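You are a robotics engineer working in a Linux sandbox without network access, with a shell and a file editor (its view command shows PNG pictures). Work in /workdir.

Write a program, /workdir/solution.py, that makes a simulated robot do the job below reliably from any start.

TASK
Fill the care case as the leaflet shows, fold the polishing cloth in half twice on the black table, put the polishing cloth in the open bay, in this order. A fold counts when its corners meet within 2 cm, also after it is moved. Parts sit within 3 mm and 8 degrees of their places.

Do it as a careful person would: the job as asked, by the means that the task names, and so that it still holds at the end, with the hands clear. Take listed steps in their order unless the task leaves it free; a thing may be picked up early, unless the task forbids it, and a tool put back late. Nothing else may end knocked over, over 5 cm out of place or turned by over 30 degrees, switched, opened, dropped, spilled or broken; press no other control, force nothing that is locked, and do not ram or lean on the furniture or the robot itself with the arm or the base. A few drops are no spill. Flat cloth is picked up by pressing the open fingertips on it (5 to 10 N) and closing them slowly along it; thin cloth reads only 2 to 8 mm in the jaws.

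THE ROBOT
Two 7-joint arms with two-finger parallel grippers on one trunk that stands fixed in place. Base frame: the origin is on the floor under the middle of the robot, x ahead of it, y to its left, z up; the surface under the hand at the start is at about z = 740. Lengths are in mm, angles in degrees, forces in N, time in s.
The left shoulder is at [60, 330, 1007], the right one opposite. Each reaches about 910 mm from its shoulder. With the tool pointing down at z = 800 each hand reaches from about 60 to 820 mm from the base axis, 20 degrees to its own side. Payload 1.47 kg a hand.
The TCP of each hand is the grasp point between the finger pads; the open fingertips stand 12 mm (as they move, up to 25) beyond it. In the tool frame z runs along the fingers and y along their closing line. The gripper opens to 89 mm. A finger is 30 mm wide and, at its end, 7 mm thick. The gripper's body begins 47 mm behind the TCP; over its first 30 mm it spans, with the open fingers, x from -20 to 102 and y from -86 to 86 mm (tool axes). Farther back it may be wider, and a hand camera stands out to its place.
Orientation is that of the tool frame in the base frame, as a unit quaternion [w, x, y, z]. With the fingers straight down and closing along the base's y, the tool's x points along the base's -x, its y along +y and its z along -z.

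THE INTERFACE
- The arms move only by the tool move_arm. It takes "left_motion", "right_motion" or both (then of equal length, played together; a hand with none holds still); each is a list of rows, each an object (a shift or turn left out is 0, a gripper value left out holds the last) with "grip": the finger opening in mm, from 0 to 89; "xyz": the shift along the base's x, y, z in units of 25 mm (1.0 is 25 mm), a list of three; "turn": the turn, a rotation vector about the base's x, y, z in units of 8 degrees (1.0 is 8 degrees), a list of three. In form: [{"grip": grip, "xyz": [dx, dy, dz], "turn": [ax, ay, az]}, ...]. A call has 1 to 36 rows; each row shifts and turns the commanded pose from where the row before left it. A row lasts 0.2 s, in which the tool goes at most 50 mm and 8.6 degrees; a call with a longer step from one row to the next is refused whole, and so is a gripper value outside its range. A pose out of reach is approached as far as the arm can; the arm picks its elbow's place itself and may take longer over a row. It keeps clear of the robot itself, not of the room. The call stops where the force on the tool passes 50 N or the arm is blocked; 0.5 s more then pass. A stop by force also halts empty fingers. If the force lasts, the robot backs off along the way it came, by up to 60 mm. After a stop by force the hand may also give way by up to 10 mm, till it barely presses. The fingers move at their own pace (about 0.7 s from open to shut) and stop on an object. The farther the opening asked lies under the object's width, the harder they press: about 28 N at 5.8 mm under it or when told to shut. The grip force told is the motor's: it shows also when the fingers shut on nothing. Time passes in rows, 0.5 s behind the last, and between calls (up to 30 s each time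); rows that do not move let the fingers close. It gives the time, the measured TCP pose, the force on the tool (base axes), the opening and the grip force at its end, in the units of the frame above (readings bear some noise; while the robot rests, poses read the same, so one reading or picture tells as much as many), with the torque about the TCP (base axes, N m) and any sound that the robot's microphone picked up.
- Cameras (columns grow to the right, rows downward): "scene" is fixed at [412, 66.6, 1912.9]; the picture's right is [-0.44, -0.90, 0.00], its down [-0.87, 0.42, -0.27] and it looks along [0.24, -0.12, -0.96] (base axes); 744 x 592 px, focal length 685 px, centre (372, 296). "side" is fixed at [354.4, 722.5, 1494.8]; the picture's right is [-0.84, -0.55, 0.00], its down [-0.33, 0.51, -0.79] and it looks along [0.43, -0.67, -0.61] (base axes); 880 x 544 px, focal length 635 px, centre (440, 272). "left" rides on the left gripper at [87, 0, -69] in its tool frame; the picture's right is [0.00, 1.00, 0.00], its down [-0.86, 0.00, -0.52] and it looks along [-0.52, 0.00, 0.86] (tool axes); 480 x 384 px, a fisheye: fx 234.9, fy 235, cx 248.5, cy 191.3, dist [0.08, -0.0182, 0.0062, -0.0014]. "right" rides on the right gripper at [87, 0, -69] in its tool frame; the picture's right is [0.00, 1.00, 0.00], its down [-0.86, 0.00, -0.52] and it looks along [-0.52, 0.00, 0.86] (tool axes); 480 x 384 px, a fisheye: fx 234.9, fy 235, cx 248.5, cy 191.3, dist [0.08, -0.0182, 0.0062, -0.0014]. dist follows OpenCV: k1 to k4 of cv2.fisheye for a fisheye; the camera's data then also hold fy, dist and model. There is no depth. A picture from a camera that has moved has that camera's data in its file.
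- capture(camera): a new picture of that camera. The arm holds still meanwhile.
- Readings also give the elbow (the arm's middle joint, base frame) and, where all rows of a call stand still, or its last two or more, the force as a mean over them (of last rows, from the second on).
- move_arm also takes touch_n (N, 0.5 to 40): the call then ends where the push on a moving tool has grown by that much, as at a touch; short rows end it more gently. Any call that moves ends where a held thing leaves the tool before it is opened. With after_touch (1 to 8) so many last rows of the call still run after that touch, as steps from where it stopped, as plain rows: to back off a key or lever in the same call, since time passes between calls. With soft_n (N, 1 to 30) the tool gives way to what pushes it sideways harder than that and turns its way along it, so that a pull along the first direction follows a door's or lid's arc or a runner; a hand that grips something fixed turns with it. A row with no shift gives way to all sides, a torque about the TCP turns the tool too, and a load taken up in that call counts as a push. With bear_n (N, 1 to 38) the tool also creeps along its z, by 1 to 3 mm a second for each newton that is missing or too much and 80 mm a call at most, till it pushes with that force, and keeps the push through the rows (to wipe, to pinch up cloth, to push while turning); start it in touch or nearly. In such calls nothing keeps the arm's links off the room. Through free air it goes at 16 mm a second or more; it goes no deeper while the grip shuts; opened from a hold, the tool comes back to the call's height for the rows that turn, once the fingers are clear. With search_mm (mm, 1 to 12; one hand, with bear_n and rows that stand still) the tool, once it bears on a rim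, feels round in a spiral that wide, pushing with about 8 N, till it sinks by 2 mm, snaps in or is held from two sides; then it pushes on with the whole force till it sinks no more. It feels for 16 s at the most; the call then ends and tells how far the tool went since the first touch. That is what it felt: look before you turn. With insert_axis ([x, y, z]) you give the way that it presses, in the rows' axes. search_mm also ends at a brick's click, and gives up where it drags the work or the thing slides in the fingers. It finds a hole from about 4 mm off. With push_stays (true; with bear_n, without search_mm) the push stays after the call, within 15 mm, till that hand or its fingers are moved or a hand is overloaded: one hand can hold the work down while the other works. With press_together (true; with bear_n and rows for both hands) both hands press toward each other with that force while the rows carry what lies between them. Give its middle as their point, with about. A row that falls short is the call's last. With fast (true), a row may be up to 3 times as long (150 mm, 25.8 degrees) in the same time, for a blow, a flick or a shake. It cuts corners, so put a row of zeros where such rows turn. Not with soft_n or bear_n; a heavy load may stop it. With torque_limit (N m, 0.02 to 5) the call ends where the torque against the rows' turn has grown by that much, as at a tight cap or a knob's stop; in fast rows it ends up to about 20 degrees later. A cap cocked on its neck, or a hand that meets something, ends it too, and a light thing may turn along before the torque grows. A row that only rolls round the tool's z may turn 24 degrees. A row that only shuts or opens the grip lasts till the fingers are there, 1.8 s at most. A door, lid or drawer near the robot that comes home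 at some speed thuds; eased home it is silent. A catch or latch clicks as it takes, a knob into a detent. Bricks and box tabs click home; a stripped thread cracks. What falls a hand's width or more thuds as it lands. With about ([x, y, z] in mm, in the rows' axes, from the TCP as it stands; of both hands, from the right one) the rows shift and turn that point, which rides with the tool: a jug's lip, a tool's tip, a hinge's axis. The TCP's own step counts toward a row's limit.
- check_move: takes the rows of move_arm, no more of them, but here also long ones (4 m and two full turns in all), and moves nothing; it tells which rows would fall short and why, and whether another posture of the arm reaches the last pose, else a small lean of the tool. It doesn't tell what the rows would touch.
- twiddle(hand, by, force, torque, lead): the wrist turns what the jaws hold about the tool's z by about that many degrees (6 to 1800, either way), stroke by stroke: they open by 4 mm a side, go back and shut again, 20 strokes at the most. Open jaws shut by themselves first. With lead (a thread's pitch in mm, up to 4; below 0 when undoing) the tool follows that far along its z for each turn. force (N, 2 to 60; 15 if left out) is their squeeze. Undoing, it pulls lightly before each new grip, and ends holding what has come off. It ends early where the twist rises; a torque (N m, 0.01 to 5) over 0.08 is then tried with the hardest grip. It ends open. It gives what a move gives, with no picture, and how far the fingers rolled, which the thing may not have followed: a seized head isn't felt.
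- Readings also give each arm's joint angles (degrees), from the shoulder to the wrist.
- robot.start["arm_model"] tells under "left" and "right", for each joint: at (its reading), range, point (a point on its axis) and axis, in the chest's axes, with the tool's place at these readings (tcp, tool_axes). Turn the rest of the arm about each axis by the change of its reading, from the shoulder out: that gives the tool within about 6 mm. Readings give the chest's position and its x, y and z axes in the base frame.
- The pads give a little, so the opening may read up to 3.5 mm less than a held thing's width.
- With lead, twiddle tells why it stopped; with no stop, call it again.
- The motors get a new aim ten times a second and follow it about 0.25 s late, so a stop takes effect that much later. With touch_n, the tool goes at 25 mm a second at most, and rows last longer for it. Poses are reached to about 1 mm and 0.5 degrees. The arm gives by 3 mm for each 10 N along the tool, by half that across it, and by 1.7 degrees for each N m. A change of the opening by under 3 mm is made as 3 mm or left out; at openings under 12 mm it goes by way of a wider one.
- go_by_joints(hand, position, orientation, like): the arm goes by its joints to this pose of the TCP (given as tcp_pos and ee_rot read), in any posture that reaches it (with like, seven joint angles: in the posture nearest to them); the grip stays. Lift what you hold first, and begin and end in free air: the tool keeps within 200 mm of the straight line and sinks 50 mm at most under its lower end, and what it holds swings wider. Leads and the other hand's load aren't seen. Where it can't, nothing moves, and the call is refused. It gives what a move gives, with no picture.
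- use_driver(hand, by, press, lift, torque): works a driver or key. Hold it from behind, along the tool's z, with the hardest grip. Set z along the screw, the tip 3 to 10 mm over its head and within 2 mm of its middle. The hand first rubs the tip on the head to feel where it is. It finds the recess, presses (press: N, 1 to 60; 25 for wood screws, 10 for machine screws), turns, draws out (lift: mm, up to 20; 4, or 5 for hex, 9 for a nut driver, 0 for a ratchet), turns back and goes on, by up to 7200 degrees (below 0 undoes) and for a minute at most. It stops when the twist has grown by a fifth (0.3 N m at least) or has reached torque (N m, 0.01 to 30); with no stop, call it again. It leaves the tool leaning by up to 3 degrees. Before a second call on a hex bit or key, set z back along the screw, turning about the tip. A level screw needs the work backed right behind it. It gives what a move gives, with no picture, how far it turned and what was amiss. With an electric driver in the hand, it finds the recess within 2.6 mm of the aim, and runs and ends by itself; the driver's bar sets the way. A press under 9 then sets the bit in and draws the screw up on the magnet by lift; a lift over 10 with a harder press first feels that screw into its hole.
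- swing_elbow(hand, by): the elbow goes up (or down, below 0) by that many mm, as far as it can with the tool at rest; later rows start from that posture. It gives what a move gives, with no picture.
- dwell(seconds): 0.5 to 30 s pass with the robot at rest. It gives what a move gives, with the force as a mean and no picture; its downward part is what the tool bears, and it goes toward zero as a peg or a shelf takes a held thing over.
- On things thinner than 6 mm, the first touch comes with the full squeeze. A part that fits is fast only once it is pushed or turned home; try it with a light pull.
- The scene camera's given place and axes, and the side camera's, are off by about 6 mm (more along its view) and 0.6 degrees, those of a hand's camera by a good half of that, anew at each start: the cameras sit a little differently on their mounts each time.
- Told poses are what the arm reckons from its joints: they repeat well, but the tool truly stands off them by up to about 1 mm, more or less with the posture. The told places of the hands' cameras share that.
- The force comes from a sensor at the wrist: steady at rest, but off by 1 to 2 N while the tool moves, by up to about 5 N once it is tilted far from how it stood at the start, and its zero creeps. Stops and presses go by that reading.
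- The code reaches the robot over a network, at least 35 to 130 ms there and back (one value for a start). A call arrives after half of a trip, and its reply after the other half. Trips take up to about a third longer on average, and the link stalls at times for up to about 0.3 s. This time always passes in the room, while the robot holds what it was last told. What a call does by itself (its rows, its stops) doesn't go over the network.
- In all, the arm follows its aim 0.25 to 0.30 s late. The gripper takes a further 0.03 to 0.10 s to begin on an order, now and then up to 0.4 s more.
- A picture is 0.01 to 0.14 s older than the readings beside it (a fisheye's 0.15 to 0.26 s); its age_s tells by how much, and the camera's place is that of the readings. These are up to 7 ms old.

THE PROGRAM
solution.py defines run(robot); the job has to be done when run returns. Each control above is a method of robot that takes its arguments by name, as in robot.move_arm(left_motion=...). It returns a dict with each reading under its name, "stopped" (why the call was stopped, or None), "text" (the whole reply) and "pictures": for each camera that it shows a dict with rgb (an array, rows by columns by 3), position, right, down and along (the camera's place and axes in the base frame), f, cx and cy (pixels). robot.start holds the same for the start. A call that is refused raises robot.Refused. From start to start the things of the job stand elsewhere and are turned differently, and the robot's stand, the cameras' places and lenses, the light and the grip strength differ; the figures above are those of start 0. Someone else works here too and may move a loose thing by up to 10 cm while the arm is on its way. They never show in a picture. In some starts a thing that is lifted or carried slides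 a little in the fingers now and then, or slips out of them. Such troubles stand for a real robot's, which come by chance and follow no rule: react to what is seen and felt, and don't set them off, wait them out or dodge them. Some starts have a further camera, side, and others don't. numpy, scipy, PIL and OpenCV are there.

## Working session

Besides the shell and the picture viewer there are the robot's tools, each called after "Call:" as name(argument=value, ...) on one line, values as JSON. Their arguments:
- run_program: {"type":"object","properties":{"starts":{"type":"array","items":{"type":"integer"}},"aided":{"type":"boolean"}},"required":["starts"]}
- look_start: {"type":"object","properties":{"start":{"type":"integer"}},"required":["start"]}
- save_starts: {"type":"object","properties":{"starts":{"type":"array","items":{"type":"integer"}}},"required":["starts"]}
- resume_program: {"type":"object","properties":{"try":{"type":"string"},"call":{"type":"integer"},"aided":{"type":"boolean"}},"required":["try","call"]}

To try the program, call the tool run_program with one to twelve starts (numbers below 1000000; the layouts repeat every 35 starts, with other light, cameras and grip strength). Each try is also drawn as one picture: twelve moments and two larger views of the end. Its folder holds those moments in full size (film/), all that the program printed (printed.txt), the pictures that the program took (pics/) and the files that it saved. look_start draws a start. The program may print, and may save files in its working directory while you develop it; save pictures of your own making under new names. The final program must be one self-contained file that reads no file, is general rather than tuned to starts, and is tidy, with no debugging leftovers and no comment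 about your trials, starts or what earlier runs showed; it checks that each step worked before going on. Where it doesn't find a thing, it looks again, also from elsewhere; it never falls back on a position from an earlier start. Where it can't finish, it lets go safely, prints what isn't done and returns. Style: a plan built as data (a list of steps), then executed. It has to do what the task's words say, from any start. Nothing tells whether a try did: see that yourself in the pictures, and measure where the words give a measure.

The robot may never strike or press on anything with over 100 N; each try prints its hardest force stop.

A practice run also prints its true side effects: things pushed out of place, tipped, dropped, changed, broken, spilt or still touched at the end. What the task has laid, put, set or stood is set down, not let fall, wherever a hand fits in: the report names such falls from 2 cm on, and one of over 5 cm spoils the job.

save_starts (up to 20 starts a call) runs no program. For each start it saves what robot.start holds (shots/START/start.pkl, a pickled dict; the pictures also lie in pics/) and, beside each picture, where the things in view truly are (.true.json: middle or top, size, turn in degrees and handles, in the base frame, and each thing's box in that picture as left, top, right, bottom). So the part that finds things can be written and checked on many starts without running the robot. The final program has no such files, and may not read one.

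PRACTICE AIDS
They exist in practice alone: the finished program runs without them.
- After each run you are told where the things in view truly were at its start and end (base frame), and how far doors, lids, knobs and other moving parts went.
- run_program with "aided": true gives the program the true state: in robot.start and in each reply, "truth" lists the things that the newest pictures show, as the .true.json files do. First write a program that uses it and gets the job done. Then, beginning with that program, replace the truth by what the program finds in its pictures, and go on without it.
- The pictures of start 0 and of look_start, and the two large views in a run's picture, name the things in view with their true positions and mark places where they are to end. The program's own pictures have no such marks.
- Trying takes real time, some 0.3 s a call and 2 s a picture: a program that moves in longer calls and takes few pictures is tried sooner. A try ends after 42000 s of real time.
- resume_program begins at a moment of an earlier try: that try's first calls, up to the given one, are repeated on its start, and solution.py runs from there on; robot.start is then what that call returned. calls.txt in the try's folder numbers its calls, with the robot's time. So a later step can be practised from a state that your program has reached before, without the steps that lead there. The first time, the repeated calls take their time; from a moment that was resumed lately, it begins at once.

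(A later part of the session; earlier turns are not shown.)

View /workdir/view/a.png

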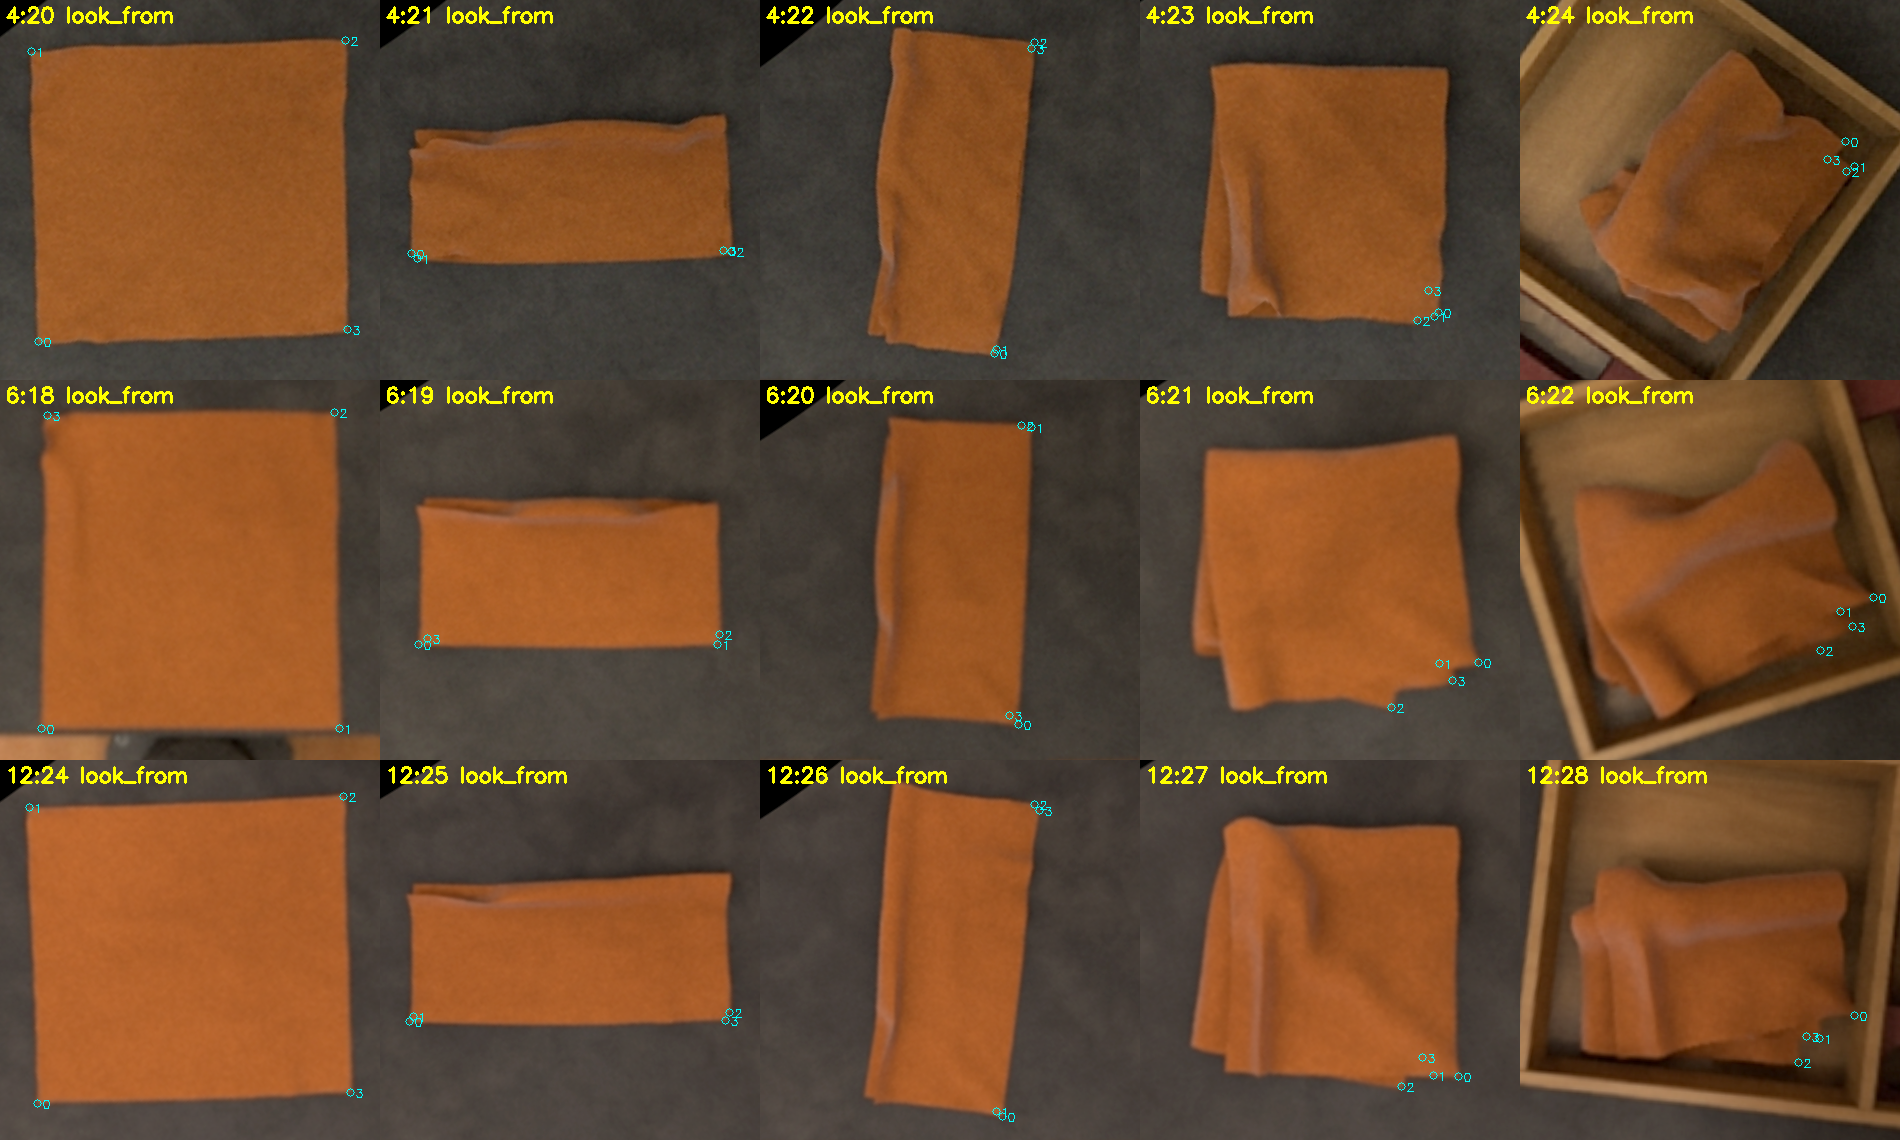

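```bash
cd /workdir; wc -l src/*.py exp/lib.py exp/e9.py; cat src/a_base.py
```

```text
  187 src/a_base.py
  230 src/b_body.py
  274 src/c_sight.py
   80 src/d_bench.py
  384 src/f_cloth.py
   61 exp/lib.py
   40 exp/e9.py
 1256 total
"""Fill the record care case, fold the polishing cloth twice and lay it in the open bay.

Lengths are in mm, angles in degrees, forces in N; places are in the robot's base frame.
"""
import copy
import itertools
from dataclasses import dataclass, field, replace
from functools import cached_property

import cv2
import numpy as np
from scipy import ndimage
from scipy.optimize import least_squares
from scipy.spatial.transform import Rotation

HANDS = ("left", "right")
OTHER = {"left": "right", "right": "left"}
SIDE = {"left": 1.0, "right": -1.0}
OPEN = 89.0


class Trouble(Exception):
    """A step did not work; the message says what was seen or felt."""


# ---------------------------------------------------------------- geometry

def norm(v):
    return float(np.linalg.norm(v))


def unit(v):
    return np.asarray(v, float) / max(norm(v), 1e-9)


def heading(degrees):
    return np.array([np.cos(np.radians(degrees)), np.sin(np.radians(degrees))])


def bearing(v):
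    return float(np.degrees(np.arctan2(v[1], v[0])))


def wrap(degrees, period=360.0):
    return (degrees + period / 2) % period - period / 2


def across(v):
    return np.array([-v[1], v[0]])


def at(xy, z):
    """Points of the plane, raised to the height z."""
    xy = np.asarray(xy, float)[..., :2]
    return np.concatenate([xy, np.broadcast_to(z, xy.shape[:-1])[..., None]], -1)


def tip_length(gap):
    """How far the fingertips stand beyond the TCP; they swing on a 55 mm link."""
    return -30.0 + float(np.sqrt(55.0 ** 2 - (gap / 2 - 9.0) ** 2))


@dataclass(frozen=True)
class Pose:
    """A TCP place, the bearing of the tool's camera side, and the lean of the fingers.

    The lean is a level vector: the way the fingers point, as long as their angle to the plumb line.
    """
    pos: np.ndarray
    yaw: float
    lean: np.ndarray = field(default_factory=lambda: np.zeros(2))

    @property
    def rot(self):
        upright = Rotation.from_euler("xz", [180.0, self.yaw], degrees=True)
        return Rotation.from_rotvec([self.lean[1], -self.lean[0], 0.0], degrees=True) * upright

    @property
    def axes(self):
        return self.rot.as_matrix()

    @classmethod
    def of(cls, pos, rot, yaw_near):
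        finger = rot.apply([0.0, 0.0, 1.0])
        lean = unit(finger[:2]) * np.degrees(np.arccos(np.clip(-finger[2], -1, 1)))
        upright = Rotation.from_rotvec([-lean[1], lean[0], 0.0], degrees=True) * rot
        yaw = yaw_near + wrap(bearing(upright.apply([1.0, 0.0, 0.0])) - yaw_near)
        return cls(np.array(pos, float), yaw, lean)

    @classmethod
    def by_tip(cls, tip, yaw, lean=(0.0, 0.0), gap=0.0):
        """The pose that puts the middle of the fingertips at tip."""
        pose = cls(np.asarray(tip, float), yaw, np.asarray(lean, float))
        return pose.shifted(-tip_length(gap) * pose.axes[:, 2])

    def tip(self, gap=0.0):
        return self.pos + tip_length(gap) * self.axes[:, 2]

    def shifted(self, by):
        return replace(self, pos=self.pos + by)

    def raised(self, by):
        return self.shifted([0.0, 0.0, by])

    def at_height(self, z):
        return replace(self, pos=at(self.pos, z))

    def toward(self, other, share):
        return Pose(self.pos + share * (other.pos - self.pos), self.yaw + share * (other.yaw - self.yaw),
                    self.lean + share * (other.lean - self.lean))


class View:
    """One picture with its camera."""

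    def __init__(self, picture):
        self.rgb = np.asarray(picture["rgb"])
        self.pos = np.array(picture["position"], float)
        axes = np.array([picture[k] for k in ("right", "down", "along")], float).T
        self.axes = Rotation.from_matrix(axes).as_matrix()
        self.focal = np.array([picture["f"], picture.get("fy", picture["f"])], float)
        self.centre = np.array([picture["cx"], picture["cy"]], float)
        self.dist = np.array(picture["dist"], float) if picture.get("model") == "fisheye" else None

    def remounted(self, fix):
        """The same picture with its camera shifted (mm) and turned (degrees) about its own axes."""
        view = copy.copy(self)
        view.pos = self.pos + self.axes @ fix[:3]
        view.axes = self.axes @ Rotation.from_rotvec(fix[3:], degrees=True).as_matrix()
        return view

    def _bend(self, angle):
        return angle * np.polyval([*self.dist[::-1], 1.0], angle ** 2)

    def project(self, points):
        local = (np.asarray(points, float) - self.pos) @ self.axes
        if self.dist is None:
            return self.centre + self.focal * local[..., :2] / np.maximum(local[..., 2:], 1e-3)
        off = np.maximum(np.linalg.norm(local[..., :2], axis=-1, keepdims=True), 1e-9)
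        angle = np.minimum(np.arctan2(off, local[..., 2:]), 1.5)
        return self.centre + self.focal * local[..., :2] / off * self._bend(angle)

    def shows(self, points):
        """Whether points lie in the picture; in a hand's picture, above the fingers."""
        rows, columns = self.rgb.shape[:2]
        pixels = self.project(points)
        return ((pixels > 4.0) & (pixels < [columns - 5.0, rows - 5.0 if self.dist is None else 0.61 * rows])).all(-1)

    def rays(self, pixels):
        flat = (np.asarray(pixels, float) - self.centre) / self.focal
        off = np.maximum(np.linalg.norm(flat, axis=-1, keepdims=True), 1e-9)
        if self.dist is None:
            angle = np.arctan(off)
        else:
            angles = np.linspace(0.0, 1.5, 1000)
            angle = np.interp(off, self._bend(angles), angles)
        return np.concatenate([flat / off * np.sin(angle), np.cos(angle)], -1) @ self.axes.T

    def on_level(self, pixels, z):
        rays = self.rays(pixels)
        return self.pos + rays * (z - self.pos[2]) / np.minimum(rays[..., 2:], -1e-3)

    def sample(self, points, image=None):
        """The picture's values at a grid of points in the room; zero outside the picture."""
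        pixels = self.project(points).astype(np.float32)
        return cv2.remap(self.rgb if image is None else image, pixels[..., 0], pixels[..., 1], cv2.INTER_LINEAR)


class Grid:
    """A level raster as seen from above, with x upward and y to the left."""

    def __init__(self, centre, half, cell):
        self.cell = cell
        self.corner = np.asarray(centre, float)[:2] + half
        self.shape = tuple(int(n) for n in np.broadcast_to(half, 2) * 2 / cell)
        self.xy = self.place(np.stack(np.indices(self.shape)[::-1], -1))

    def place(self, pixels):
        return self.corner - np.asarray(pixels, float)[..., ::-1] * self.cell

    def pixel(self, xy):
        return ((self.corner - np.asarray(xy, float)[..., :2]) / self.cell)[..., ::-1]

    def read(self, image, xy, outside=0.0):
        pixels = self.pixel(xy)
        return ndimage.map_coordinates(np.asarray(image, np.float32), np.atleast_2d(pixels).T[::-1], order=1,
                                       cval=outside).T.reshape(pixels.shape[:-1])
```

```bash
cd /workdir; cat src/b_body.py
```

```text
# ---------------------------------------------------------------- the robot

ROW_TIME = 0.2
MOST_ROWS = 36
WRIST_BACK, WRIST_OUT = 247.0, 76.0
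ARM_FOLDED, ARM_SPAN = 220.0, 634.0
ROLL_RANGE = 150.0
CAMERA_AT = np.array([87.0, 0.0, -69.0])
USUAL_POSTURE = [10.0, -10.0, -10.0, 125.0, 0.0, 65.0, 0.0]


def hand_boxes(gap):
    """The gripper, its camera and the wrist as boxes in the tool frame: lower and upper corners."""
    tip, inner, link = tip_length(gap), gap / 2, 53.0 + 0.4 * gap
    jaw = [[(-15, inner, tip - 8), (15, inner + 7, tip)],
           [(-15, inner, tip - 42), (15, inner + 13, tip - 8)],
           [(-14, inner, -42), (14, (inner + 21 + link) / 2, tip - 42)],
           [(-14, inner, -75), (14, link, -42)]]
    mirrored = [[(a[0], -b[1], a[2]), (b[0], -a[1], b[2])] for a, b in jaw]
    return np.array(jaw + mirrored + [[(-24, -50, -70), (24, 50, -45)], [(-36, -50, -150), (36, 50, -70)],
                                      [(-56, -17, -125), (-32, 17, -78)], [(70, -16, -102), (111, 16, -62)],
                                      [(36, -10, -135), (90, 10, -85)], [(-46, -46, -300), (46, 46, -150)]], float)


def hand_points(pose, gap):
    """Points all over the hand at this pose."""
    boxes = hand_boxes(gap)
    shares = np.array(list(itertools.product([0.0, 0.5, 1.0], repeat=3)))
    return pose.pos + (boxes[:, :1] + shares * (boxes[:, 1:] - boxes[:, :1])).reshape(-1, 3) @ pose.axes.T


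def hand_clearance(pose, gap, points):
    """How near the hand at this pose comes to any of these points."""
    local = (points - pose.pos) @ pose.axes
    local = local[np.abs(local[:, :2]).max(1) < 150.0]
    boxes = hand_boxes(gap)[:, :, None]
    beyond = np.maximum(boxes[:, 0] - local, local - boxes[:, 1])
    return float((np.linalg.norm(np.maximum(beyond, 0.0), axis=-1) + np.minimum(beyond.max(-1), 0.0)).min(initial=40.0))


class Body:
    """Both arms and the cameras. It keeps track of the commanded poses, as rows are relative."""

    def __init__(self, robot):
        self.robot = robot
        self.now = robot.start
        chest = np.array(self.now["chest position"])
        self.shoulder = {h: chest + robot.start["arm_model"][h]["point"][0] for h in HANDS}
        self.mount = {h: np.zeros(6) for h in HANDS}
        self.aim = {}
        for hand in HANDS:
            roll = SIDE[hand] * self.now[hand + "_joint angles"][6]
            self.aim[hand] = self.measured(hand, self.outward(hand, self.now[hand + "_tcp_pos"]) + roll)

    def measured(self, hand, yaw_near=None):
        w, x, y, z = self.now[hand + "_ee_rot"]
        yaw_near = self.aim[hand].yaw if yaw_near is None else yaw_near
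        return Pose.of(self.now[hand + "_tcp_pos"], Rotation.from_quat([x, y, z, w]), yaw_near)

    def gap(self, hand):
        return self.now[hand + "_finger_gap"]

    def force(self, hand):
        return np.array(self.now[hand + "_force"])

    def outward(self, hand, xy):
        """The bearing from the shoulder to a place; the wrist rolls about equally far to both sides of it."""
        return bearing(np.asarray(xy)[:2] - self.shoulder[hand][:2])

    def stretch(self, hand, pose):
        """How far the wrist is from the shoulder at this pose."""
        finger = pose.axes[:, 2]
        span = pose.pos - WRIST_BACK * finger - self.shoulder[hand]
        along = span @ finger
        return float(np.hypot(along, norm(span - along * finger) - WRIST_OUT))

    def spans(self, hand, pose, spare=0.0):
        return ARM_FOLDED + spare <= self.stretch(hand, pose) <= ARM_SPAN - spare

    def reaches(self, hand, pose):
        return abs(pose.yaw - self.outward(hand, pose.pos)) <= ROLL_RANGE and self.spans(hand, pose)

    def _least_lean(self, hand, pose_at):
        poses = (pose_at(lean) for lean in sorted(range(-30, 50), key=abs))
        return next((pose for pose in poses if self.spans(hand, pose, 4.0)), None) or pose_at(40.0)

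    def reaching(self, hand, tip, yaw, gap=0.0, lean=(0.0, 0.0)):
        """The pose that brings the fingertips to a place, leaning outward or inward no more than it must."""
        out = heading(self.outward(hand, tip))
        return self._least_lean(hand, lambda more: Pose.by_tip(tip, yaw, lean + more * out, gap))

    def lifted(self, hand, pose, by):
        """The pose with its fingertips higher, leaning further only where the arm is too short for that."""
        if self.spans(hand, pose.raised(by)):
            return pose.raised(by)
        return self.reaching(hand, pose.tip() + [0.0, 0.0, by], pose.yaw, lean=pose.lean)

    def apart(self, poses, gap=40.0):
        """Whether both hands and forearms have room at these poses."""
        wrists = {h: (p.pos - WRIST_BACK * p.axes[:, 2])[:2] for h, p in poses.items()}
        for hand in HANDS:
            forearm = np.linspace(self.shoulder[hand][:2], wrists[hand] - WRIST_OUT * heading(
                self.outward(hand, wrists[hand])), 30)
            if np.linalg.norm(forearm - wrists[OTHER[hand]], axis=1).min() < 172.0:
                return False
        return hand_clearance(poses["left"], gap, hand_points(poses["right"], gap)) > 8.0

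    def look(self, camera):
        view = View(self.robot.capture(camera=camera)["pictures"][camera])
        return view.remounted(self.mount[camera]) if camera in HANDS else view

    def send(self, rows, **options):
        self.now = self.robot.move_arm(**{hand + "_motion": r for hand, r in rows.items()}, **options)
        return self.now["stopped"]

    def set_grip(self, hands, openings, **options):
        """Work the fingers through a list of openings, one to a row, while the arms stand."""
        hands = [hands] if isinstance(hands, str) else hands
        return self.send({h: [{"grip": float(g)} for g in np.atleast_1d(openings)] for h in hands}, **options)

    def _spaced(self, paths, speed):
        """Cut paths of equally many poses into rows, with a soft start and a soft end."""
        turn_rate = max(speed, 240.0) / 240.0 * 7.8
        legs = [max(max(norm(b.pos - a.pos) / (speed * ROW_TIME), 1e-3,
                        np.hypot(b.yaw - a.yaw, norm(b.lean - a.lean)) / turn_rate)
                    for a, b in pairs) for pairs in zip(*(itertools.pairwise(p) for p in paths.values()))]
        marks = np.concatenate([[0.0], np.cumsum(legs)])
        soft_in, soft_out = ([0.5], [0.5, 0.15]) if speed > 80.0 else ([], [])
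        steps = soft_in + [1.0] * max(int(np.ceil(marks[-1] - sum(soft_in + soft_out))), int(speed <= 80.0)) + soft_out
        places = np.interp(np.cumsum(steps) / sum(steps) * marks[-1], marks, np.arange(len(marks)))
        whole = np.minimum(places.astype(int), len(legs) - 1)
        return {hand: [path[0]] + [path[i].toward(path[i + 1], place - i) for i, place in zip(whole, places)]
                for hand, path in paths.items()}

    def move(self, paths, speed=240.0, grip=None, rest=0, **options):
        """Take one or both hands through their poses. Returns whether a touch ended the move."""
        paths = {h: [self.aim[h]] + (p if isinstance(p, list) else [p]) for h, p in paths.items()}
        poses = {h: p[1:] + [p[-1]] * rest for h, p in self._spaced(paths, speed).items()}
        count = len(next(iter(poses.values())))
        return any(self._play({h: p[first:first + MOST_ROWS] for h, p in poses.items()}, [grip] * MOST_ROWS,
                              **options, **({"fast": True} if speed > 240.0 else {}))
                   for first in range(0, count, MOST_ROWS))

    def press(self, poses, grips, force):
        """Play one pose and one opening to a row while the fingertips bear on what is under them."""
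        self._play({h: [self.aim[h]] * 4 + [q.shifted(self.aim[h].pos - p[0].pos) for q in p] for h, p in poses.items()},
                   [grips[0]] * 4 + list(grips), bear_n=force)

    def _play(self, poses, grips, **options):
        stopped = self.send({h: [self._row(a, b, g) for a, b, g in zip([self.aim[h]] + p, p, grips)]
                             for h, p in poses.items()}, **options)
        touched = "as was asked" in (stopped or "")
        short = "out of reach" in self.now["text"] and max(self._off(h, p[-1]) for h, p in poses.items()) > 6.0
        for hand, path in poses.items():
            begin, end, actual = self.aim[hand], path[-1], self.measured(hand)
            if touched:
                line = unit(end.pos - begin.pos)
                self.aim[hand] = begin.shifted((actual.pos - begin.pos) @ line * line)
            elif stopped or short:
                self.aim[hand] = actual
            elif "bear_n" in options:
                finger = end.axes[:, 2]
                self.aim[hand] = end.shifted(((actual.pos - end.pos) @ finger + 0.3 * options["bear_n"]) * finger)
            else:
                free = norm(self.force(hand)) < 3.0
                self.aim[hand] = actual if free and self._off(hand, end) > 2.0 else end
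        if short or (stopped and not touched):
            raise Trouble(stopped or "an arm fell short of its aim")
        return touched

    def _off(self, hand, pose):
        actual = self.measured(hand)
        return max(norm(actual.pos - pose.pos), 2.0 * np.degrees((actual.rot * pose.rot.inv()).magnitude()))

    @staticmethod
    def _row(a, b, grip):
        row = {"xyz": ((b.pos - a.pos) / 25.0).tolist(),
               "turn": ((b.rot * a.rot.inv()).as_rotvec(degrees=True) / 8.0).tolist()}
        return row if grip is None else {**row, "grip": float(grip)}

    def trim(self, hand, pose):
        """Take out what is left between the measured pose and the wanted one."""
        for _ in range(2):
            if self._off(hand, pose) < 0.6:
                break
            self.send({hand: [self._row(self.measured(hand), pose, None), {}]})
        self.aim[hand] = pose

    def rise(self, hands, height):
        """Lift the fingertips straight up to a height, where they are below it."""
        lifts = {h: height - self.aim[h].tip()[2] for h in hands}
        if max(lifts.values()) > 1.0:
            self.move({h: self.lifted(h, self.aim[h], max(by, 0.0)) for h, by in lifts.items()})

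    def park(self, hands=HANDS):
        """Take the hands out to the sides, where they hide nothing, with the arms in their usual posture."""
        rests = {h: Pose(np.array([330.0, SIDE[h] * 570.0, 980.0]), SIDE[h] * 30.0) for h in hands}
        away = {h: p for h, p in rests.items() if self._off(h, p) > 5.0}
        if away:
            self.rise(away, 900.0)
            self.move(away)
        for hand in away:
            joints = self.now[hand + "_joint angles"]
            if joints[5] < 10.0 or abs(joints[2]) > 70.0 or abs(joints[4]) > 60.0:
                x, y, z, w = rests[hand].rot.as_quat()
                try:
                    self.now = self.robot.go_by_joints(hand=hand, position=rests[hand].pos.tolist(),
                                                       orientation=[w, x, y, z], like=USUAL_POSTURE)
                except self.robot.Refused:
                    continue
                self.aim[hand] = self.measured(hand)

    def viewpoint(self, hand, target, distance, yaw=None):
        """A pose from which the hand's camera has the target midway between the fingertips and the picture's top."""
        out = self.outward(hand, target)
        sight = np.array([-np.sin(np.radians(15.0)), 0.0, np.cos(np.radians(15.0))])
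        yaw, plumb = (out, 15.0) if yaw is None else (yaw, 0.0)

        def pose_at(lean):
            pose = Pose(np.asarray(target, float), yaw, (plumb + lean) * heading(out))
            return pose.shifted(-pose.axes @ (distance * sight + CAMERA_AT))

        return self._least_lean(hand, pose_at)

    def look_from(self, hand, pose):
        self.rise([hand], min(pose.tip()[2], 880.0))
        self.move({hand: pose}, grip=OPEN, rest=1)
        return self.look(hand)
```

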